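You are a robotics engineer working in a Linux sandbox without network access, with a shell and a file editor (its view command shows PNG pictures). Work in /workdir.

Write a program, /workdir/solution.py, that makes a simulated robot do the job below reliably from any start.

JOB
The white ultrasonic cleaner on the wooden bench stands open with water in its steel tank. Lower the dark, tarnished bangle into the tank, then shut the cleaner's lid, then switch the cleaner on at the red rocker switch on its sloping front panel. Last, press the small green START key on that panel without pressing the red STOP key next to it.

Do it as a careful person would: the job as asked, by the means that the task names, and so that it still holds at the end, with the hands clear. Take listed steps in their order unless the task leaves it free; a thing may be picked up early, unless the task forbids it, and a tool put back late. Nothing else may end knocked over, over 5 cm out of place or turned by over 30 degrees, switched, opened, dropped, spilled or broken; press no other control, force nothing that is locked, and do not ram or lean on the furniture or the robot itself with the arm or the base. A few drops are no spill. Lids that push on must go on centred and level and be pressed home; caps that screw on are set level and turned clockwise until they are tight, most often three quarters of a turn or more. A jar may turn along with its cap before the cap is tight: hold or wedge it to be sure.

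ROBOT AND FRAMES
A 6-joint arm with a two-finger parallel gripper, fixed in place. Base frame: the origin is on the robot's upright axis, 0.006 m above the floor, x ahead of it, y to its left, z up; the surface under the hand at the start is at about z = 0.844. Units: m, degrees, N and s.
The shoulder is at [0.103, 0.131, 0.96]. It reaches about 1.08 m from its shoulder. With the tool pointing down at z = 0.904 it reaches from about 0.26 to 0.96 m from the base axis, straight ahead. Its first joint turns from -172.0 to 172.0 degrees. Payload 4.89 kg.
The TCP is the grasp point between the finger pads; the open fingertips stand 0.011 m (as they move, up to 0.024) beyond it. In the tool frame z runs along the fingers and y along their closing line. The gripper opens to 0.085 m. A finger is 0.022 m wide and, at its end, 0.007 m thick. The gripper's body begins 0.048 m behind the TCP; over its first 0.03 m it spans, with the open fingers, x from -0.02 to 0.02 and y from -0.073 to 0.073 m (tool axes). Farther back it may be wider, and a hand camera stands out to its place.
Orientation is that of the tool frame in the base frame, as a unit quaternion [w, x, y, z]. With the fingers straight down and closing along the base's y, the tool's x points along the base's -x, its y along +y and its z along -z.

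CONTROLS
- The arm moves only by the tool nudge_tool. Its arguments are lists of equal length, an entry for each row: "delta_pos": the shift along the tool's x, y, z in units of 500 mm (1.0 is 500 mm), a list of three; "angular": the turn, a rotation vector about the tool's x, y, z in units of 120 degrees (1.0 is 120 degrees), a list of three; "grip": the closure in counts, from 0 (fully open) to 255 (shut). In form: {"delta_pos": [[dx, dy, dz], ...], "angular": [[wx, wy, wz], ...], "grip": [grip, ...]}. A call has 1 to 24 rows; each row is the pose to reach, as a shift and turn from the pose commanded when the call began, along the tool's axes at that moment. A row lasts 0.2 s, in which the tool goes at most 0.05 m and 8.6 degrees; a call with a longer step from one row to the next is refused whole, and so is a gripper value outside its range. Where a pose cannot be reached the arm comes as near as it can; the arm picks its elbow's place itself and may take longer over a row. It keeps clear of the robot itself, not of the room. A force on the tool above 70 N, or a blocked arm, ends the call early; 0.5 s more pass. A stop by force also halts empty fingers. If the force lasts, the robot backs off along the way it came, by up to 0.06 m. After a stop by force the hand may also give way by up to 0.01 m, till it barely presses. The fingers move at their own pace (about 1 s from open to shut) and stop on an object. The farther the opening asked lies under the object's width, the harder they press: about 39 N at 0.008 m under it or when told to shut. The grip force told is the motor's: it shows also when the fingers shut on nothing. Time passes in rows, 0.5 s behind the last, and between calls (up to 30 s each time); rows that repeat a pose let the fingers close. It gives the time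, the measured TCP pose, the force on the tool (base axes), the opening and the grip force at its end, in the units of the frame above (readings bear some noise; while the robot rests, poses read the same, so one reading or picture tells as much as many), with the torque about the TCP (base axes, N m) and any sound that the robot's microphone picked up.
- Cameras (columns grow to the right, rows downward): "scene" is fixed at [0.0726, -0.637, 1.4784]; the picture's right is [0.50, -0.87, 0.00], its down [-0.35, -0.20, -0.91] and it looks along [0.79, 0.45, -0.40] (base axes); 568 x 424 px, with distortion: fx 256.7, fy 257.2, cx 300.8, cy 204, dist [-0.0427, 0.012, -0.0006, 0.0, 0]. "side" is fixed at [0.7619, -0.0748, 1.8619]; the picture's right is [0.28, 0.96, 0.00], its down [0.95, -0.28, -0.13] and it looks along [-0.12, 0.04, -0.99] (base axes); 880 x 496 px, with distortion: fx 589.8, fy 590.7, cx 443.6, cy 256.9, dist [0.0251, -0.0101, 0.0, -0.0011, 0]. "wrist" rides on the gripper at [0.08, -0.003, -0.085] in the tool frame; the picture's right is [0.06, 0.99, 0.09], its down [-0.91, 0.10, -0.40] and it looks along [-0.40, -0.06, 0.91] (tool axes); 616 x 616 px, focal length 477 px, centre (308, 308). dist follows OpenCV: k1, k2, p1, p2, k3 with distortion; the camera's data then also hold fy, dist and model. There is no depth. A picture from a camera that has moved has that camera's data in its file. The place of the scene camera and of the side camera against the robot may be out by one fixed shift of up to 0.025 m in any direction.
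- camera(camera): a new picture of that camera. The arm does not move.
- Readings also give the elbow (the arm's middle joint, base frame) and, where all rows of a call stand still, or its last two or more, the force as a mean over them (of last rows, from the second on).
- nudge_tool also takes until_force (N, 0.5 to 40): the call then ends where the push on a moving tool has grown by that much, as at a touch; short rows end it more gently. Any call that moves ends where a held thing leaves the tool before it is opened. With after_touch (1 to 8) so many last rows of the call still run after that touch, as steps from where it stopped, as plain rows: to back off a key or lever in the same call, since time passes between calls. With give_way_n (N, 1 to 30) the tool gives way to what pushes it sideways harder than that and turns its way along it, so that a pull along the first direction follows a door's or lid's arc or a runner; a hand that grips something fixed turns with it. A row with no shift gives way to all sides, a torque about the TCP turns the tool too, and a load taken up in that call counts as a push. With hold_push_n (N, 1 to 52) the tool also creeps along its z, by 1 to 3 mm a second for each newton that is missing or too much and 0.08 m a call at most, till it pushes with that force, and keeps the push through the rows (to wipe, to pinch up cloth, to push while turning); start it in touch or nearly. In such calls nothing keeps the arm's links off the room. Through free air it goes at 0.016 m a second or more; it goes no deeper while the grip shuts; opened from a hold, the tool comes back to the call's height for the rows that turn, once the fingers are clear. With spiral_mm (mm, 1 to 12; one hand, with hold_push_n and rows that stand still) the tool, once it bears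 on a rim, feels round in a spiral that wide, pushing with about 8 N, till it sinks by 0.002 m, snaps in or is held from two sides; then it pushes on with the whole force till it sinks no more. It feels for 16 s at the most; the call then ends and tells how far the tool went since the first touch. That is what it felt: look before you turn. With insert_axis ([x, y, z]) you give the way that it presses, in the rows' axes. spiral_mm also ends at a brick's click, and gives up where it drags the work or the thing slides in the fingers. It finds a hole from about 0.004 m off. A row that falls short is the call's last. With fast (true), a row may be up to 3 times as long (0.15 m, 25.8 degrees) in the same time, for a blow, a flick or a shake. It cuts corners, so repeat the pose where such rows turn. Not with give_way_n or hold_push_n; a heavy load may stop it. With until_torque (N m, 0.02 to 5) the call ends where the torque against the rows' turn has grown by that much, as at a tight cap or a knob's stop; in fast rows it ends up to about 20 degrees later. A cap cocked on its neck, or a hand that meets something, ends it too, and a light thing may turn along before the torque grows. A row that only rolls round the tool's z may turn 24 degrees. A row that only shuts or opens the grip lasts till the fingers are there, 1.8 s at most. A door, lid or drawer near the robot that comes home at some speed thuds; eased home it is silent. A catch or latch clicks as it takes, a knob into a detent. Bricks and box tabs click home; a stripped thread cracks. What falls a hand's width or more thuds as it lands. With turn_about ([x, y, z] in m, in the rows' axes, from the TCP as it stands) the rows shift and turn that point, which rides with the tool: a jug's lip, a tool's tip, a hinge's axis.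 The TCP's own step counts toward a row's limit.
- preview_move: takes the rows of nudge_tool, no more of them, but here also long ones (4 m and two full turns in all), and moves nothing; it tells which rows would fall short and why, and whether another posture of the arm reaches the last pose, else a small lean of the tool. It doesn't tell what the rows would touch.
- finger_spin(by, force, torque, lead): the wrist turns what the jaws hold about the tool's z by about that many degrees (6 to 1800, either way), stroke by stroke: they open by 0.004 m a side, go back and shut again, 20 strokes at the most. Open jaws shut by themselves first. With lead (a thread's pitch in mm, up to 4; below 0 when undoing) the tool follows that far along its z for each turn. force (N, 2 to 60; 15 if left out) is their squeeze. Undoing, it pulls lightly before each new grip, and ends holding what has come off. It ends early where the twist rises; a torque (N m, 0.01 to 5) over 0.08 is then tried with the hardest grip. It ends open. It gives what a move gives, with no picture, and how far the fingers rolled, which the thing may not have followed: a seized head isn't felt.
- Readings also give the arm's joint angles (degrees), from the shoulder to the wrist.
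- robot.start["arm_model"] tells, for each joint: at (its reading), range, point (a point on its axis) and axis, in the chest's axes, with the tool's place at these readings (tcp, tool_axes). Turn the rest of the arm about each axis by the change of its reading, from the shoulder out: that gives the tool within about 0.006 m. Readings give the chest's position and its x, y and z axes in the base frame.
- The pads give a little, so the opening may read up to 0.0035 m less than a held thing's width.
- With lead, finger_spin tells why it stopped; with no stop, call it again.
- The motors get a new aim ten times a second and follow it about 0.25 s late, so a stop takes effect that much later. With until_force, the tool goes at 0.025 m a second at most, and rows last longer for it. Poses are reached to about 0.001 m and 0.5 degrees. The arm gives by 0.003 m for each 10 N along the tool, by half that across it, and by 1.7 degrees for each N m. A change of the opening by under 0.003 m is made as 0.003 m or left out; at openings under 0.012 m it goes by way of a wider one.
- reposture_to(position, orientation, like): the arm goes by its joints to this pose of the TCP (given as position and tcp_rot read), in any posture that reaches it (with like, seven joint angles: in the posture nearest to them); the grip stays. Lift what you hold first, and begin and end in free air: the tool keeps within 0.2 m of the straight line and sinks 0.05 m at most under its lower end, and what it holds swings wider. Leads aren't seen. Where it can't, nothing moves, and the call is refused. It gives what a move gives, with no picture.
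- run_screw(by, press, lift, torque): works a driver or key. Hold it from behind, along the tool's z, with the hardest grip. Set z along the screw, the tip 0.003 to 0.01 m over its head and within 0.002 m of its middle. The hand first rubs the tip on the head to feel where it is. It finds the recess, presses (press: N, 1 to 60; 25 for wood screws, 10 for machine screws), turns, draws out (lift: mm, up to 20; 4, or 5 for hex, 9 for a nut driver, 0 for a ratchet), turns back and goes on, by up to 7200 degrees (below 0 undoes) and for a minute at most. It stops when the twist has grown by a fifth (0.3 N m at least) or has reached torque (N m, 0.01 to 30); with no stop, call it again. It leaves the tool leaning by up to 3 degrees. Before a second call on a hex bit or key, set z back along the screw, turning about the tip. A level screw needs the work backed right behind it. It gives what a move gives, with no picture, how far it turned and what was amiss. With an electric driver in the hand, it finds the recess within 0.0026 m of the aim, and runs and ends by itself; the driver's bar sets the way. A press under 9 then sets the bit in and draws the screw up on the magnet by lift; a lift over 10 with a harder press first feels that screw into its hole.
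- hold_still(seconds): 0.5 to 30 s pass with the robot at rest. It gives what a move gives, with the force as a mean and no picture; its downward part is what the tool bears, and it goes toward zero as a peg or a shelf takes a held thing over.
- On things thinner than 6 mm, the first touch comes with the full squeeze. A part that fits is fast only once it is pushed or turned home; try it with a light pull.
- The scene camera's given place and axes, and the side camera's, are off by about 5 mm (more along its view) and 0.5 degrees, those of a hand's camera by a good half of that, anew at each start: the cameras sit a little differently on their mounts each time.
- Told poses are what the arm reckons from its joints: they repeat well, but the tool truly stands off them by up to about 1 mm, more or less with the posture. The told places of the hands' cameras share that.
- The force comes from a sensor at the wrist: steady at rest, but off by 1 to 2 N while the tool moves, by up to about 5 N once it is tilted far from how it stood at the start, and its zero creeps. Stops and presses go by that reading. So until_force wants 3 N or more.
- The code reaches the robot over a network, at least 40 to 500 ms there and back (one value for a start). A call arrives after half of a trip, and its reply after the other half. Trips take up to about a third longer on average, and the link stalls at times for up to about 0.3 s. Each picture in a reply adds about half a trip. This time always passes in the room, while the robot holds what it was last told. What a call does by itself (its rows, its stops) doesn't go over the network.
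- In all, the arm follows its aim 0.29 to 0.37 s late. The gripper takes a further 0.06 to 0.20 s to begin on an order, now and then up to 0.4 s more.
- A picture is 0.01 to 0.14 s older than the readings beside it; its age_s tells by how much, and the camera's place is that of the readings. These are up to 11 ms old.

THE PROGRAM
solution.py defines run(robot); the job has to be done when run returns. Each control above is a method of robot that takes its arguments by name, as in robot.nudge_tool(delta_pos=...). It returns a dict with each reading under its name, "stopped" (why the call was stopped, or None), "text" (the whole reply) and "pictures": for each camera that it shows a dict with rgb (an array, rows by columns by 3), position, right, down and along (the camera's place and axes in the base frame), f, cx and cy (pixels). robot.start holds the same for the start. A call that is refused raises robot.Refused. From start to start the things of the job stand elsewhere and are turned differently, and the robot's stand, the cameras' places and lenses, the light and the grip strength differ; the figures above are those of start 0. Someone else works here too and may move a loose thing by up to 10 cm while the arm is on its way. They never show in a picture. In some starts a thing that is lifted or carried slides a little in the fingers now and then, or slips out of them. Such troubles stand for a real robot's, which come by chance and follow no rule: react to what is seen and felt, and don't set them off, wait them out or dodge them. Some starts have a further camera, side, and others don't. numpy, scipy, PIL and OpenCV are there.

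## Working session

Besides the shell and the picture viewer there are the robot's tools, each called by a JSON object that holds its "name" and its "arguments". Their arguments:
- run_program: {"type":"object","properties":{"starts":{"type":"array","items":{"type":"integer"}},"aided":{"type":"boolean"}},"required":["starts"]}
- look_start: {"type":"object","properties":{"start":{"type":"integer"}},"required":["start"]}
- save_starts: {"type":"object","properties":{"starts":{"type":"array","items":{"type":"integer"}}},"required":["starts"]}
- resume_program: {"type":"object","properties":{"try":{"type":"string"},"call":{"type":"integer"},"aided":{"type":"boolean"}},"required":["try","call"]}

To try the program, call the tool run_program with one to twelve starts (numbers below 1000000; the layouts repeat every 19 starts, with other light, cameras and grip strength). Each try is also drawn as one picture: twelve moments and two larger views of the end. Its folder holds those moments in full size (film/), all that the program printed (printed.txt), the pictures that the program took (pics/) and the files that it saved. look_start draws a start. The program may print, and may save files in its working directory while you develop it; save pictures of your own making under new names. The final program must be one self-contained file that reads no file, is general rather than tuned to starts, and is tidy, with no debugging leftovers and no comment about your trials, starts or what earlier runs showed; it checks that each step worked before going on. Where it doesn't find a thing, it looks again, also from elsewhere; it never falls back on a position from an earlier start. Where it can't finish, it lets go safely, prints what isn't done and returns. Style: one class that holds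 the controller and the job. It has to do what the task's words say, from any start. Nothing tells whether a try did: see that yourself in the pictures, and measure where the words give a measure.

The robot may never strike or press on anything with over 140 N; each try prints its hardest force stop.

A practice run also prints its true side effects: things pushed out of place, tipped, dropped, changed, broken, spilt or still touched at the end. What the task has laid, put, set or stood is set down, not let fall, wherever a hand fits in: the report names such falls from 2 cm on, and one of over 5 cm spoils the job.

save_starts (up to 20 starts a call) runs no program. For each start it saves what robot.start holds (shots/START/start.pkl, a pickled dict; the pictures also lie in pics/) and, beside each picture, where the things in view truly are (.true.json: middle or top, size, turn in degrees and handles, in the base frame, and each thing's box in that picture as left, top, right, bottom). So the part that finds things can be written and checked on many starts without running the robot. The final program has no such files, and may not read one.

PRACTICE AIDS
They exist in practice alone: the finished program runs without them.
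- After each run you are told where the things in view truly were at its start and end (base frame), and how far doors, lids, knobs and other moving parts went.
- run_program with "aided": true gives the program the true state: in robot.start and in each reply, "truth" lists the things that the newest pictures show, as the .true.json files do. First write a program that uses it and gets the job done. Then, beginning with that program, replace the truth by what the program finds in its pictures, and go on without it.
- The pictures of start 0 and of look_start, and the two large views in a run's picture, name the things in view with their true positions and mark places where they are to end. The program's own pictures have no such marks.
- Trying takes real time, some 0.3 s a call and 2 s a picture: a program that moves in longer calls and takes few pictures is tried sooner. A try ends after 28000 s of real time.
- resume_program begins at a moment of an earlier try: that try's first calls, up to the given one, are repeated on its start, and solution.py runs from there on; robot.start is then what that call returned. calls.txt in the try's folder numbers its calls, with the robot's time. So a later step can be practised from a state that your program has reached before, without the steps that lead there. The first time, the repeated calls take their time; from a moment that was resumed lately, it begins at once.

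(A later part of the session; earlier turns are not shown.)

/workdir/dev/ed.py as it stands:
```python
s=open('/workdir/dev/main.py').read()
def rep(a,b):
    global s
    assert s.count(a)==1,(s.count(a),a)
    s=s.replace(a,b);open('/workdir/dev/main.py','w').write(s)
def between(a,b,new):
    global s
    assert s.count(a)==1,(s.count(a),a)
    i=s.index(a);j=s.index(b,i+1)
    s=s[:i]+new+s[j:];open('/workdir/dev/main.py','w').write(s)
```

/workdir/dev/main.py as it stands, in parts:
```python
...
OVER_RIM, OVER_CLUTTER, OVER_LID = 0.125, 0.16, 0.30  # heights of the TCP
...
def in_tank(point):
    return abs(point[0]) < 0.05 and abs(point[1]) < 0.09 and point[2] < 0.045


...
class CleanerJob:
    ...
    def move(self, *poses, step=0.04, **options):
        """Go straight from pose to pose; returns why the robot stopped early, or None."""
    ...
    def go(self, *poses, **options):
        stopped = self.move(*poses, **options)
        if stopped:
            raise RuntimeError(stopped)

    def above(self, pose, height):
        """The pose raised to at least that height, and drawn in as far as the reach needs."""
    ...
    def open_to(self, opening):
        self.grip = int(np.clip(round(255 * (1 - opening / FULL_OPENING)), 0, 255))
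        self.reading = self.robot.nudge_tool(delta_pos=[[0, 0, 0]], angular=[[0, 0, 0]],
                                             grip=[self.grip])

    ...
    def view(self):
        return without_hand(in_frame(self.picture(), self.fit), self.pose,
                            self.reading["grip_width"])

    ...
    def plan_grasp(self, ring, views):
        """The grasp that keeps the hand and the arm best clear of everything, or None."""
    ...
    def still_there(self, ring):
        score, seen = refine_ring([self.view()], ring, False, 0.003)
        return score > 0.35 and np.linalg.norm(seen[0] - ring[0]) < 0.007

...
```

```bash
cd /workdir && sed -n 420,860p dev/main.py
```

```text
    places = lattice((near[0] - radius, near[1] - radius, BENCH + 0.003),
                     (near[0] + radius, near[1] + radius, 0.1), 0.003).reshape(-1, 3)
    x, y, z = places.T
    in_housing = over_cleaner(places) & (z < 0.07) & (x < 0.085) & ((abs(y) > 0.1) | (x < -0.06))
    places = places[~in_housing & (dark_share(views, places[:, None]) > 0.99)]
    if len(places) < 20:
        return 0.0, None
    random = np.random.default_rng(0)
    axes, ways = unit(random.normal(size=(2, 300000, 3)))
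    centres = random.choice(places, len(axes)) + RING_MIDDLE * unit(np.cross(axes, ways))
    return best_ring(views, centres, axes, True, 8)


def same_ring(one, other):
    return np.linalg.norm(one[0] - other[0]) < 0.006 and one[1] @ other[1] > np.cos(np.radians(8))


def clutter_points(views, centre):
    """Points that fill what stands round the bangle: all of it, and what may be tall glass."""
    floor = lattice((centre[0] - 0.22, centre[1] - 0.22, BENCH),
                    (centre[0] + 0.22, centre[1] + 0.22, BENCH), 0.004)[:, :, 0]
    bench = ~over_cleaner(floor) & (np.linalg.norm((floor - centre)[..., :2], axis=-1) > 0.04)
    seen, bare = np.zeros((2,) + bench.shape, bool)
    glassy = np.ones(bench.shape, bool)
    for view in views:
        light, green, blue = (sample(view[channel], project(view, floor))
                              for channel in ("light", "green", "blue"))
        shown = bench & np.isfinite(light)
        wood = shown & (blue < -0.3) & (green > blue + 0.1)
        if not wood.any():
            continue
        light, green, blue = (c - np.median(c[wood]) for c in (light, green, blue))
        seen |= shown
        bare |= (abs(green) < 0.13) & (abs(blue) < 0.25) & (light > -0.9)
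        glassy &= ~shown | ((blue > 0.15) & (green > 0.27 * blue) & (light > -0.55))
    clouds = []
    for mask, height in ((seen & ~bare, 0.05), (seen & ~bare & glassy, 0.155)):
        mask = cv2.morphologyEx(np.uint8(mask), cv2.MORPH_OPEN, np.ones((3, 3), np.uint8)) > 0
        clouds.append(np.concatenate([floor[mask] + z * UP for z in np.arange(height, 0, -0.01)]))
    return clouds


def ring_grasps(ring):
    """Ways to take the ring, across it or by its wall, each with how awkward it is."""
    centre, axis = ring
    slant = turn(unit(np.cross(UP, axis)), np.degrees(np.arccos(min(axis[2], 1))))
    ground = 0 if in_tank(centre) else BENCH
    for aside in (0, -RING_MIDDLE, RING_MIDDLE):
        width, opening = (WIDTH_OF_WALL, 0.03) if aside else (WIDTH_ACROSS, FULL_OPENING)
        hand = np.concatenate([hand_points(opening), hand_points(width)])
        for heading, lean in itertools.product(
                range(0, 360, 10), (0, 6, 12, 18, 25, 36, -12, -24, -36, -60, -80)):
            rotation = slant @ attitude(heading, lean)
            if rotation[2, 2] > -np.cos(np.radians(38)) or (aside and lean < -40):
                continue
            for bite in (0.007, 0.003, -0.002):  # how far the fingertips pass the centre
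                if bite + RING_HALF_HEIGHT * np.cos(np.radians(lean)) < 0.006:
                    continue
                offset = np.array([0, aside, tip_length(width) - bite])
                if centre[2] + ((hand - offset) @ rotation[2]).min() < ground:
                    continue
                yield {"pose": (centre - rotation @ offset, rotation), "offset": offset,
                       "width": width, "opening": opening, "hand": hand,
                       "cost": max(lean / 60, -lean / 30) + 1.5 * bool(aside) - 70 * bite}


# ---------------------------------------------------------------- the controller and the job

class CleanerJob:
    """Drives the arm through the job. A step that can't be done raises RuntimeError."""

    def __init__(self, robot):
        self.robot = robot
        self.reading = robot.start
        self.fit = np.zeros(10)
        self.grip = 0
        self.fixtures = None
        self.failed_grasps = []
        self.held_width = None

    def run(self):
        steps = [("find the cleaner", self.find_cleaner),
                 ("lower the bangle into the tank", self.load_bangle),
                 ("shut the lid", self.shut_lid),
                 ("switch the cleaner on", self.switch_on),
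                 ("press START", self.press_start)]
        for index, (_, step) in enumerate(steps):
            try:
                step()
            except (RuntimeError, self.robot.Refused) as trouble:
                print(f"Stopped: {trouble}.")
                print("Not done: " + ", ".join(name for name, _ in steps[index:]) + ".")
                self.withdraw()
                return
        print("Done: the bangle is in the tank, the lid is shut and the cleaner is running.")

    # ------------------------------------------------------------ the arm

    def from_base(self, point):
        return (np.asarray(point) - self.fit[:3]) @ turn(UP, self.fit[3])

    @property
    def pose(self):
        rotation = Rotation.from_quat(np.roll(self.reading["tcp_rot"], -1)).as_matrix()
        return self.from_base(self.reading["position"]), turn(UP, -self.fit[3]) @ rotation

    @property
    def hub(self):
        """Where the axes of the first two joints meet."""
        return self.from_base(self.robot.start["chest position"] + HUB_AHEAD * FRONT)

    def posture(self, pose):
        """The arm at a pose: its last joint's angle, its reach to spare, and its links."""
        (position, rotation), hub = pose, self.hub
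        wrist = position - WRIST_TO_TCP * rotation[:, 2]
        x, y, _ = wrist - hub
        bearing = np.arctan2(y, x) - np.arcsin(min(WRIST_ASIDE / np.hypot(x, y), 1))
        left = turn(UP, np.degrees(bearing)) @ SIDE
        roll = np.degrees(np.arctan2(left @ rotation[:, 0], left @ rotation[:, 1]))
        cuff = wrist - WRIST_LINK * unit(np.cross(rotation[:, 2], left)) - WRIST_ASIDE * left
        span = np.linalg.norm(cuff - hub)
        rise = np.arccos(min((UPPER_ARM ** 2 + span ** 2 - FOREARM ** 2)
                             / (2 * UPPER_ARM * span), 1))
        elbow = hub + UPPER_ARM * turn(left, -np.degrees(rise)) @ unit(cuff - hub)
        links = ((hub + 0.14 * left, elbow + 0.14 * left, 0.06),
                 (elbow + 0.15 * left, elbow, 0.06),
                 (elbow, cuff, 0.045),
                 (cuff - 0.01 * left, cuff + 0.145 * left, 0.045),
                 (cuff + WRIST_ASIDE * left, wrist, 0.045))
        return roll, UPPER_ARM + FOREARM - span, links

    def arm_gap(self, pose, tree):
        return min(gap_to(tree, np.linspace(begin, end, 16), 0.1) - radius
                   for begin, end, radius in self.posture(pose)[2])

    def clears(self, pose, gap):
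        return self.fixtures is None or self.arm_gap(pose, self.fixtures) > gap

    def reaches(self, pose):
        roll, spare, _ = self.posture(pose)
        return abs(roll) < ROLL_LIMIT and spare > 0.012 and self.clears(pose, 0.008)

    def rows_between(self, begin, end, step):
        """Poses along a straight line, rolling the way round that the last joint allows."""
        cross = np.cross(begin[1][:, 2], end[1][:, 2])
        swing = np.degrees(np.arctan2(np.linalg.norm(cross), begin[1][:, 2] @ end[1][:, 2]))
        rest = (turn(unit(cross), swing) @ begin[1]).T @ end[1]
        twist = np.degrees(np.arctan2(rest[1, 0], rest[0, 0]))
        twist += 360 * round((self.posture(end)[0] - self.posture(begin)[0] - twist) / 360)
        count = int(max(np.linalg.norm(end[0] - begin[0]) / step, np.hypot(swing, twist) / 7.5))
        return [(begin[0] + t * (end[0] - begin[0]),
                 turn(unit(cross), t * swing) @ begin[1] @ turn(UP, t * twist))
                for t in np.linspace(0, 1, count + 2)[1:]]

    def move(self, *poses, step=0.04, **options):
        """Go straight from pose to pose; returns why the robot stopped early, or None."""
        rows = [row for begin, end in zip((self.pose,) + poses, poses)
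                for row in self.rows_between(begin, end, step)]
        if self.clears(self.pose, 0) and not all(self.clears(row, 0) for row in rows):
            return "a machine stands in the arm's way"
        for first in range(0, len(rows), 24):
            batch = rows[first:first + 24]
            position, rotation = self.pose
            self.reading = self.robot.nudge_tool(
                delta_pos=[((p - position) @ rotation / 0.5).tolist() for p, _ in batch],
                angular=[(Rotation.from_matrix(rotation.T @ r).as_rotvec(degrees=True)
                          / 120).tolist() for _, r in batch],
                grip=[self.grip] * len(batch), **options)
            if self.reading["stopped"]:
                return self.reading["stopped"]
            if np.linalg.norm(self.pose[0] - batch[-1][0]) > 0.009 and not options:
                return "the arm fell short of its aim"
        return None

    def shift(self, by, **options):
        position, rotation = self.pose
        return self.move((position + by, rotation), **options)

    def go(self, *poses, **options):
        stopped = self.move(*poses, **options)
        if stopped:
            raise RuntimeError(stopped)

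    def above(self, pose, height):
        """The pose raised to at least that height, and drawn in as far as the reach needs."""
        position = np.append(pose[0][:2], max(pose[0][2], height))
        inward = unit((self.hub - position) * (1, 1, 0))
        for distance in np.arange(0, 0.3, 0.01):
            if self.posture((position + distance * inward, pose[1]))[1] > 0.012:
                break
        return position + distance * inward, pose[1]

    def travel(self, pose, height=OVER_CLUTTER):
        """Go to a pose, crossing over at that height or higher."""
        ends = [self.above(end, height) for end in (self.pose, pose) if end[0][2] < height - 0.003]
        self.go(*ends, pose)

    def open_to(self, opening):
        self.grip = int(np.clip(round(255 * (1 - opening / FULL_OPENING)), 0, 255))
        self.reading = self.robot.nudge_tool(delta_pos=[[0, 0, 0]], angular=[[0, 0, 0]],
                                             grip=[self.grip])

    def holding(self):
        return (self.held_width is not None and self.reading["grasp_force"] > 8
                and self.reading["grip_width"] > max(self.held_width - 0.005, 0.001))

    def withdraw(self):
        """Set down what is held on whatever is under it, and lift the hand clear."""
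        try:
            if self.holding():
                self.shift((BENCH - self.pose[0][2]) * UP, step=0.004, until_force=4)
                self.open_to(self.held_width + 0.02)
            self.move(self.above(self.pose, OVER_CLUTTER))
        except self.robot.Refused as trouble:
            print(f"The hand could not be lifted clear: {trouble}.")

    # ------------------------------------------------------------ the camera

    def viewpoint(self, target, distance, heading, lean):
        """A pose that shows the target, tipped toward the robot as far as the reach needs."""
        axis = np.cross(UP, unit((self.hub - target) * (1, 1, 0)))
        for tip, swerve in itertools.product(range(0, 50, 3), (0, -20, 20)):
            rotation = turn(axis, tip) @ attitude(heading + swerve, lean)
            pose = target - rotation @ (CAMERA_AT + distance * CAMERA_AIM), rotation
            if self.posture(pose)[1] > 0.03 and self.reaches(pose) and self.clears(pose, 0.03):
                return pose
        return None

    def picture(self):
        return make_view(self.robot.camera(camera="wrist")["pictures"]["wrist"])

    def view(self):
        return without_hand(in_frame(self.picture(), self.fit), self.pose,
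                            self.reading["grip_width"])

    def look(self, target, distance, *attitudes):
        """Views of the target, one for each heading and lean that can be reached."""
        views = []
        for heading, lean in attitudes:
            pose = self.viewpoint(np.asarray(target), distance, heading, lean)
            if pose is not None:
                self.travel(pose)
                views.append(self.view())
        return views

    # ------------------------------------------------------------ finding the cleaner

    def find_cleaner(self):
        height = SEARCH_LEVEL + 0.43
        for reach, bearing, heading in SEARCH_LOOKS:
            self.fit, self.fixtures = np.zeros(10), None
            target = turn(UP, bearing) @ (reach, 0, SEARCH_LEVEL)
            pose = self.viewpoint(target, 0.53, bearing + heading, -18)
            if pose is None:
                continue
            self.travel(self.above(pose, height), height)
            view = self.picture()
            fit = spot_cleaner(view, SEARCH_LEVEL)
            if fit is not None and self.measure_cleaner(view, fit):
                return
        raise RuntimeError("the cleaner's panel is nowhere to be seen")

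    def measure_cleaner(self, first_view, fit):
        """See the panel from several sides, which also tells how the camera truly sits."""
        self.fit, self.fixtures = fit, fixtures(90)
        sightings = [(first_view, find_marks(in_frame(first_view, fit), 0.005))]
        for distance, heading, lean in ((0.32, -150, -15), (0.28, -80, -20),
                                        (0.26, -70, 15), (0.26, -5, 15)):
            pose = self.viewpoint(PANEL_MIDDLE, distance, heading, lean)
            if pose is None:
                continue
            self.travel(pose, OVER_LID if self.pose[0][0] < 0.08 else 0.12)
            view = self.picture()
            marks = find_marks(in_frame(view, self.fit), 0.012)
            if len(marks) >= 3:
                sightings.append((view, marks))
                self.fit, misfit = fit_cleaner(sightings, self.fit)
                if misfit > 2:
                    return False
        return len(sightings) >= 3

    # ------------------------------------------------------------ the bangle

    def load_bangle(self):
        self.clear_lid()
        near, set_down = None, False
        for _ in range(12):
            ring, views = self.find_bangle(near)
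            near = ring[0]
            if in_tank(near) and set_down:
                return
            grasp = self.plan_grasp(ring, views)
            if grasp is None and in_tank(near):
                print("The bangle slipped into the tank and can't be taken up again.")
                return
            if grasp is not None and self.take(ring, grasp):
                set_down = self.lower_into_tank(grasp)
                near = self.release(grasp)
        raise RuntimeError("the bangle could not be carried into the tank")

    def find_bangle(self, near):
        """The bangle's ring and the views that show it; looks round if it isn't near."""
        places = [(0.25, -0.04), (0.12, -0.03), (0.0, 0.0), (0.25, 0.17), (0.27, -0.22),
                  (0.42, -0.04), (0.08, 0.22), (0.1, -0.2), (0.42, 0.2), (0.45, -0.28)]
        places = ([] if near is None else [tuple(near[:2])]) + places
        second_looks = 3
        while places:
            target = np.append(places.pop(0), BENCH / 2)
            ring, views = self.inspect(target)
            if ring is None:
                continue
            if np.linalg.norm((ring[0] - target)[:2]) < 0.07 or not second_looks:
                return ring, views
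            second_looks -= 1
            places.insert(0, tuple(ring[0][:2]))
        raise RuntimeError("the bangle is nowhere to be seen")

    def inspect(self, target):
        """Look for the bangle round one place: lying flat, or else at any slant."""
        if target[0] < 0.06:
            target = np.array([0.005, target[1], 0.0])
            distance, first, more = 0.43, ((-60, -10), (-5, -12)), ((-90, 5), (-90, -35))
        else:
            distance, first, more = 0.36, ((-70, -5), (-10, -12)), ((-10, 12), (-90, -38))
        views = self.look(target, distance, *first)
        if not views:
            return None, views
        score, flat = flat_ring(views, target, 0.2)
        if score > 0.65 and same_ring(flat, refine_ring(views, flat, True)[1]):
            return flat, views
        views += self.look(target, distance, *more)
        flat_score, flat = flat_ring(views[-2:], target, 0.2)
        score, ring = leaning_ring(views, target, 0.13)
        if flat_score > 0.55 and (flat_score > score - 0.03 or same_ring(flat, ring)):
            return flat, views[-2:]
        return (ring if score > 0.56 else None), views

    def plan_grasp(self, ring, views):
        """The grasp that keeps the hand and the arm best clear of everything, or None."""
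        low, tall = (cKDTree(points) for points in clutter_points(views, ring[0]))
        best, least = None, np.inf
        for grasp in sorted(ring_grasps(ring), key=lambda g: g["cost"]):
            if grasp["cost"] >= least:
                break
            cost = grasp["cost"] + self.risk(grasp, low, tall)
            if cost < least:
                best, least = grasp, cost
        if best is not None:
            way_is_free = gap_to(tall, np.linspace(ring[0], np.zeros(3)), 0.1) > 0.08
            best["height"] = OVER_RIM if way_is_free else OVER_CLUTTER
        return best

    def risk(self, grasp, low, tall):
        """How near a grasp comes to other things; infinite where it can't be made."""
        pose = position, rotation = grasp["pose"]
        hand = position + grasp["hand"] @ rotation.T
        if not (self.reaches(pose) and self.reaches(backed_off(pose, HOVER))):
            return np.inf
        hand_gap = gap_to(self.fixtures, hand, 0.02)
        if hand_gap < 0.003:
            return np.inf
        gaps = [(hand_gap, 0.02, 2), (self.arm_gap(pose, self.fixtures), 0.04, 2)]
        if not over_cleaner(position):
            gaps += [(gap_to(low, hand, 0.02), 0.02, 5), (gap_to(tall, hand, 0.07), 0.07, 5),
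                     (self.arm_gap(pose, tall), 0.04, 5)]
        repeats = sum(np.linalg.norm(position - other[0]) < 0.015
                      and np.linalg.norm(rotation - other[1]) < 0.7 for other in self.failed_grasps)
        roll = self.posture(pose)[0] - self.posture((np.zeros(3), attitude(0, TANK_LEAN)))[0]
        return (sum(weight * max(0, 1 - gap / ample) ** 2 for gap, ample, weight in gaps)
                + 2 * repeats + abs(roll) / 400)

    def still_there(self, ring):
        score, seen = refine_ring([self.view()], ring, False, 0.003)
        return score > 0.35 and np.linalg.norm(seen[0] - ring[0]) < 0.007

    def close_in(self, ring, grasp):
        """Bring the open fingers round the ring; False if it is gone or they meet something."""
        for distance in (HOVER / 2, 0):
            if self.move(backed_off(grasp["pose"], distance), step=0.004, until_force=4):
                return False
            if not over_cleaner(ring[0]) and not self.still_there(ring):
                return False
        return True

    def take(self, ring, grasp):
        """Go to the ring, looking again on the way, and grip it; False if that fails."""
        hover = backed_off(grasp["pose"], HOVER)
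        self.open_to(grasp["opening"])
        self.travel(hover)
        if self.still_there(ring) and self.close_in(ring, grasp):
            if ring[1][2] == 1:
                self.feel_for_ground(grasp)
            self.held_width = grasp["width"]
            self.open_to(self.held_width - 0.014)
            if self.holding() and self.reading["grip_width"] < self.held_width + 0.005:
                return True
            self.held_width = None
            self.open_to(grasp["opening"])
        self.failed_grasps.append(grasp["pose"])
        self.go(hover, step=0.02)
        return False

    def feel_for_ground(self, grasp):
        """Touch what the ring lies on, so that the fingers take all of its height."""
        pose = self.pose
        swing = tip_length(grasp["width"]) - tip_length(grasp["opening"])
        if self.shift(-0.02 * UP, step=0.002, until_force=4):
            self.shift(-(swing + 0.0015) * pose[1][:, 2], step=0.004, until_force=10)
        else:
            self.go(pose)

    def lower_into_tank(self, grasp):
        """Lift the bangle over the tank and lower it till it bears on the floor."""
        leaning = attitude(0, TANK_LEAN)
        floor = -leaning @ (grasp["offset"] * SIDE) / 2
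        hover = backed_off(self.pose, HOVER)
        way = [self.above(hover, grasp["height"])]
        if hover[1][0, 0] < np.cos(np.radians(40)):
            way.append(self.above((way[0][0], attitude(-25)), grasp["height"]))
        way.append((floor + grasp["height"] * UP, leaning))
        if self.move(hover, step=0.02) or self.move(*way, step=0.03):
            return False
        if not self.holding() or self.move((floor + 0.05 * UP, leaning), until_force=8):
            return False
        touch = self.move((floor + 0.006 * UP, leaning), step=0.002, until_force=9)
        return bool(touch) and (self.holding() or self.pose[0][2] < 0.032)

    def release(self, grasp):
        """Let go and draw the hand back; returns where the bangle should be."""
        if self.holding() and self.pose[0][2] > 0.052:
            raise RuntimeError("the way into the tank is blocked")
        position, rotation = self.pose
        self.held_width = None
        self.open_to(grasp["opening"])
        if position[2] < 0.07:
            self.go(backed_off(self.pose, HOVER), step=0.015)
        self.go(self.above(self.pose, OVER_CLUTTER))
        self.open_to(FULL_OPENING)
        return position + rotation @ grasp["offset"]

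    # ------------------------------------------------------------ the lid
```

```bash
cd /workdir && sed -n '860,$p' dev/main.py; cat dev/mk.sh dev/drop.py dev/one.py dev/trace.py dev/summ.sh
```

```text
    # ------------------------------------------------------------ the lid

    def see_lid(self, expected):
        """The lid's angle; looks where its handle is expected, then along its whole arc."""
        views = []
        for aim, attitudes in ((expected, ((-5, 10 - expected / 4), (-90, 5))),
                               (55, ((-60, -18), (-120, 15)))):
            views += self.look(on_lid(aim, 0.11, 0, 0), 0.3, *attitudes)
            angle = lid_angle(views) if views else None
            if angle is not None:
                self.fixtures = fixtures(angle)
                return angle
        raise RuntimeError("the lid's handle is nowhere to be seen")

    def sweep_lid(self, begin, end):
        """Push the lid round its hinge with the shut fingertips, beside the handle."""
        angles = np.linspace(begin, end, int(abs(begin - end) / 5) + 2)
        if end < begin:
            along, off, to_tcp = 0.143, LID_HALF_THICKNESS, (-0.008, 0, tip_length(0))
        else:
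            along, off, to_tcp = LID_LENGTH, -LID_HALF_THICKNESS, (0.008, 0, tip_length(0) - 0.014)
        arc = [(on_lid(angle, along, -0.08, off) + to_tcp, attitude(-90)) for angle in angles]
        self.open_to(0)
        self.travel(self.above(arc[0], arc[0][0][2] + 0.03), OVER_LID)
        if not self.move(arc[0], until_force=5):
            self.move(*arc[1:], step=0.02, until_force=30)

    def clear_lid(self):
        """Make sure that the lid stands open far enough for the hand; returns its angle."""
        for _ in range(3):
            angle = self.see_lid(LID_WIDEST - 20)
            if angle > 85:
                return angle
            if angle < 30:
                break
            self.sweep_lid(angle - 10, LID_WIDEST - 4)
            self.go(self.above(self.pose, OVER_LID))
        raise RuntimeError("the lid doesn't stand open")

    def shut_lid(self):
        begin = LID_WIDEST + 8
        home = HINGE[2] + LID_HALF_THICKNESS + tip_length(0)
        for force in (7, 18, 35):
            self.sweep_lid(begin, 3)
            self.shift((home - 0.008 - 0.0003 * force - self.pose[0][2]) * UP,
                       step=0.001, until_force=force)
            felt_home = abs(self.pose[0][2] - home) < 0.005
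            self.go(self.above(self.pose, OVER_LID))
            angle = self.see_lid(0)
            if angle < (4 if felt_home else 1.5):
                return
            begin = angle + 10
        raise RuntimeError("the lid doesn't shut")

    # ------------------------------------------------------------ the panel

    def panel_shows(self, sign):
        """Whether the sign holds in a view that is known to show the whole panel."""
        for heading, lean in ((-5, 8), (-40, 12), (-80, -5)):
            for view in self.look(PANEL_MIDDLE, 0.28, (heading, lean)):
                marks = find_marks(view, 0.003)
                corners = np.array([(0.094, -0.07, 0.02), (0.094, 0.04, 0.02)])
                clear = np.isfinite(sample(view["light"], project(view, np.linspace(*corners))))
                if {"start", "stop"} <= set(marks) and clear.all():
                    return sign(view)
        raise RuntimeError("the panel can't be read")

    def press(self, spot, sign):
        """Press a spot with the shut fingertips' rear edge, harder till the sign shows."""
        rotation = attitude(0)
        touching = spot + (0.011, 0, tip_length(0))
        self.open_to(0)
        for force in (15, 28, 45):
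            self.travel((touching + 0.025 * PANEL_OUT, rotation))
            if not self.move((touching + 0.004 * PANEL_OUT, rotation), until_force=force):
                self.move((touching - (0.012 + 0.0003 * force) * PANEL_OUT, rotation),
                          step=0.0012, until_force=force)
            self.go((touching + 0.025 * PANEL_OUT, rotation))
            if self.panel_shows(sign):
                return True
        return False

    def switch_on(self):
        if not (self.panel_shows(display_shows_text)
                or self.press(ROCKER_ON_END, display_shows_text)):
            raise RuntimeError("the display stays blank after the rocker was pressed")

    def press_start(self):
        if not self.press(START_TOP, lamp_is_lit):
            raise RuntimeError("the lamp stays dark after START was pressed")


def run(robot):
    CleanerJob(robot).run()
# usage: mk.sh [extra files]  -> builds solution.py from main.py plus dev trailers
cd /workdir/dev; cat main.py "$@" > ../solution.py


class DropJob(CleanerJob):
    drops = 6
    def __init__(s, r):
        super().__init__(r); s.rng = np.random.default_rng(int(abs(r.start['position'][1]) * 1e4) + int(r.start['pictures']['wrist']['rgb'].sum()) % 1000 + SEED); s.armed = False
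    def truth(s):
        b = s.robot.T.get('bangle')
        if b: LOG.append('TRUTH %s tilt %s' % (s.from_base(b['centre']), b.get('tilt')))
    def inspect(s, t):
        s.robot.T.pop('bangle', None); r = super().inspect(t); s.truth(); return r
    def lower_into_tank(s, grasp):
        s.armed = s.drops > 0 and not in_tank(s.pose[0]); s.x = s.rng.uniform(*XR)
        if s.drops == 1: s.x = s.rng.uniform(0.0, 0.07)
        r = super().lower_into_tank(grasp); s.armed = False; return r
    def move(s, *poses, step=0.04, **o):
        if s.armed and poses[-1][0][0] < 0.02:
            rows = [row for a, b in zip((s.pose,) + poses, poses) for row in s.rows_between(a, b, 0.004)]
            row = next((r for r in rows if r[0][0] < s.x and r[0][2] > 0.11), rows[-1])
            super().move(poses[0], row, step=step); s.drops -= 1; s.armed = False
            s.open_to(s.held_width + 0.015); LOG.append('DROP at %s' % row[0]); return 'dropped'
        return super().move(*poses, step=step, **o)
    def shut_lid(s): raise RuntimeError('test over, loaded')
JOB = DropJob
SEED = 0; XR = (0.09, 0.22)
class One(DropJob):
    drops = 1
JOB = One


# ======== development tracing
import pickle, time, traceback
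np.set_printoptions(precision=4, suppress=True, linewidth=200)
LOG = []; DATA = []
def _fmt(v):
        if 'pose' in v:
            R = v['pose'][1]; return 'grasp(h=%.0f tilt=%.0f off=%s cost=%.2f)' % (np.degrees(np.arctan2(R[1, 0], R[0, 0])), np.degrees(np.arccos(min(1, -R[2, 2]))), v['offset'], v['cost'])
        return 'view'
    if isinstance(v, (list, tuple)): return '(' + ','.join(_fmt(x) for x in v) + ')'
    if isinstance(v, np.ndarray): return str(v) if v.ndim == 1 and v.size < 12 else 'arr%s' % (v.shape,)
    if isinstance(v, (float, np.floating)): return '%.3f' % v
    return getattr(v, '__name__', None) or ('' if isinstance(v, CleanerJob) else str(v)[:70])
def _wrap(f):
    def g(*a, **k):
        t = time.process_time(); r = f(*a, **k)
        LOG.append('%s%s -> %s  [%.1fs pic%d]' % (f.__name__, _fmt(a), _fmt(r), time.process_time() - t, len(DATA) - 1)); return r
    g.__name__ = f.__name__
    return g
for _n in 'spot_cleaner lid_angle flat_ring leaning_ring display_shows_text lamp_is_lit'.split(): globals()[_n] = _wrap(globals()[_n])
for _n in 'measure_cleaner plan_grasp take lower_into_tank release'.split():
    if hasattr(CleanerJob, _n): setattr(CleanerJob, _n, _wrap(getattr(CleanerJob, _n)))
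class Spy:
    def __init__(s, r): s.r = r; s.start = r.start; s.Refused = r.Refused; s.T = {}
    def __getattr__(s, n): return getattr(s.r, n)
    def nudge_tool(s, **k):
        rep = s.r.nudge_tool(**k); j = s.job
        std = ('clock', 'position', 'tcp_rot', 'wrist_force', 'grip_width', 'grasp_force', 'joint angles', 'elbow', 'joints allow', 'chest', 'torque', 'mean force')
        ex = [l.replace('the force on the tool changed by as much as was asked', 'TOUCH').split(';')[0] for l in rep['text'].split('\n') if not l.startswith(std)]
        LOG.append('  . t=%.1f n=%d %s %s w=%.4f gf=%.0f q6=%.0f el=%.0f %s' % (rep['clock'], len(k['grip']), k.get('until_force', ''), j.from_base(rep['position']), rep['grip_width'], rep['grasp_force'], rep['joint angles'][6], rep['joint angles'][3], ex or ''))
        return rep
    def camera(s, **k):
        rep = s.r.camera(**k); j = s.job
        t = rep.get('truth')
        if t:
            for x in (t['things'] if isinstance(t, dict) else t): s.T[x['name']] = x
        if k['camera'] == 'wrist':
            DATA.append(dict(pic=rep['pictures']['wrist'], fit=j.fit.copy(), pose=j.pose, w=j.reading['grip_width'], T=dict(s.T), tag='/'.join(f.name for f in traceback.extract_stack()[-6:-2] if f.name != 'g')))
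        return rep
JOB = CleanerJob
def run(robot):
    spy = Spy(robot); job = spy.job = JOB(spy)
    try: job.run()
    finally:
        LOG.append('fit %s' % job.fit)
        open('log.txt', 'w').write('\n'.join(LOG) + '\n')
        for d in DATA: d['pic'] = dict(d['pic'], rgb=cv2.imencode('.png', d['pic']['rgb'])[1])
        pickle.dump(DATA, open('data.pkl', 'wb'))
_rr = refine_ring
def refine_ring(views, ring, free, spread=0.004):
    r = _rr(views, ring, free, spread)
    if spread != 0.004: LOG.append('   track score %.2f d=%s' % (r[0], np.round(1000 * (r[1][0] - ring[0]), 1)))
    return r
# usage: summ.sh NNN
for d in /workdir/runs/$1_start*; do echo "== $(basename $d) $(grep -c . $d/log.txt)"; grep -E "^(DROP|TRUTH|flat_ring|leaning|plan_grasp|take|lower|lid_angle|measure|display|lamp)|left the|blocked|thud" $d/log.txt | sed -E 's/^([a-z_]+)\(.*\) -> /\1 /; s/ +\[[0-9.]+s pic[0-9]+\]//; s/,\[0\. 0\. 1\.\]//; s/ +/ /g; s/track score/tr/; s/lower_into_tank/low/; s/display_shows_text/disp/; s/measure_cleaner/meas/; s/plan_grasp grasp//; s/ off=\[0. 0. 0.0089\]//' | tr "\n" ";" | sed "s,DROP,\n  DROP,g"; echo; done
```

```bash
cd /workdir/dev && cp main.py main_v3.py && cat > e20.py <<'EOF'
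from ed import *
rep('''    def travel(self, pose, height=OVER_CLUTTER):
        """Go to a pose, crossing over at that height or higher."""
        ends = [self.above(end, height) for end in (self.pose, pose) if end[0][2] < height - 0.003]
        self.go(*ends, pose)
''','''    def route(self, pose, height=OVER_CLUTTER):
        """The way to a pose that crosses over at that height or higher."""
        ends = [self.above(end, height) for end in (self.pose, pose) if end[0][2] < height - 0.003]
        return ends + [pose]

    def travel(self, pose, height=OVER_CLUTTER):
        self.go(*self.route(pose, height))
''')
rep('''            if pose is not None:
                self.travel(pose)
                views.append(self.view())
''','''            if pose is not None and not self.move(*self.route(pose)):
                views.append(self.view())
''')
rep('''        near, set_down = None, False
''','''        near, set_down, tries_in_tank = None, False, 0
''')
rep('''            grasp = self.plan_grasp(ring, views)
            if grasp is None and in_tank(near):
                print("The bangle slipped into the tank and can't be taken up again.")
''','''            grasp = self.plan_grasp(ring, views)
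            tries_in_tank += in_tank(near)
            if in_tank(near) and (grasp is None or tries_in_tank > 2):
                print("The bangle was not lowered: it slipped into the tank, and stays there.")
''')
rep('''    def still_there(self, ring):
        score, seen''','''    def still_there(self, ring):
        """Whether the ring hasn't moved; in the tank the wall hides too much of it to tell."""
        if in_tank(ring[0]):
            return True
        score, seen''')
rep('''        self.open_to(grasp["opening"])
        self.travel(hover)
''','''        self.tried_grasps.append(grasp["pose"])
        self.open_to(grasp["opening"])
        if self.move(*self.route(hover)):
            return False
''')
rep('''        self.failed_grasps.append(grasp["pose"])
        self.go(hover''','''        self.go(hover''')
rep('self.failed_grasps = []','self.tried_grasps = []')
rep('in self.failed_grasps)','in self.tried_grasps)')
rep('''far enough for the hand; returns its angle."""''','''far enough for the hand."""''')
rep('''            if angle > 85:
                return angle
''','''            if angle > 85:
                return
''')
EOF
python3 e20.py && sh mk.sh && cd .. && python3 -c "import solution" && grep -n "failed_grasps" solution.py; awk 'length>100' solution.py; diff dev/main_v3.py solution.py
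```

```text
497c497
<         self.failed_grasps = []
---
>         self.tried_grasps = []
612,613c612,613
<     def travel(self, pose, height=OVER_CLUTTER):
<         """Go to a pose, crossing over at that height or higher."""
---
>     def route(self, pose, height=OVER_CLUTTER):
>         """The way to a pose that crosses over at that height or higher."""
615c615,618
<         self.go(*ends, pose)
---
>         return ends + [pose]
> 
>     def travel(self, pose, height=OVER_CLUTTER):
>         self.go(*self.route(pose, height))
660,661c663
<             if pose is not None:
<                 self.travel(pose)
---
>             if pose is not None and not self.move(*self.route(pose)):
705c707
<         near, set_down = None, False
---
>         near, set_down, tries_in_tank = None, False, 0
712,713c714,716
<             if grasp is None and in_tank(near):
<                 print("The bangle slipped into the tank and can't be taken up again.")
---
>             tries_in_tank += in_tank(near)
>             if in_tank(near) and (grasp is None or tries_in_tank > 2):
>                 print("The bangle was not lowered: it slipped into the tank, and stays there.")
786c789
<                       and np.linalg.norm(rotation - other[1]) < 0.7 for other in self.failed_grasps)
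---
>                       and np.linalg.norm(rotation - other[1]) < 0.7 for other in self.tried_grasps)
791a795,797
>         """Whether the ring hasn't moved; in the tank the wall hides too much of it to tell."""
>         if in_tank(ring[0]):
>             return True
806a813
>         self.tried_grasps.append(grasp["pose"])
808c815,816
<         self.travel(hover)
---
>         if self.move(*self.route(hover)):
>             return False
818d825
<         self.failed_grasps.append(grasp["pose"])
888c895
<         """Make sure that the lid stands open far enough for the hand; returns its angle."""
---
>         """Make sure that the lid stands open far enough for the hand."""
892c899
<                 return angle
---
>                 return
```

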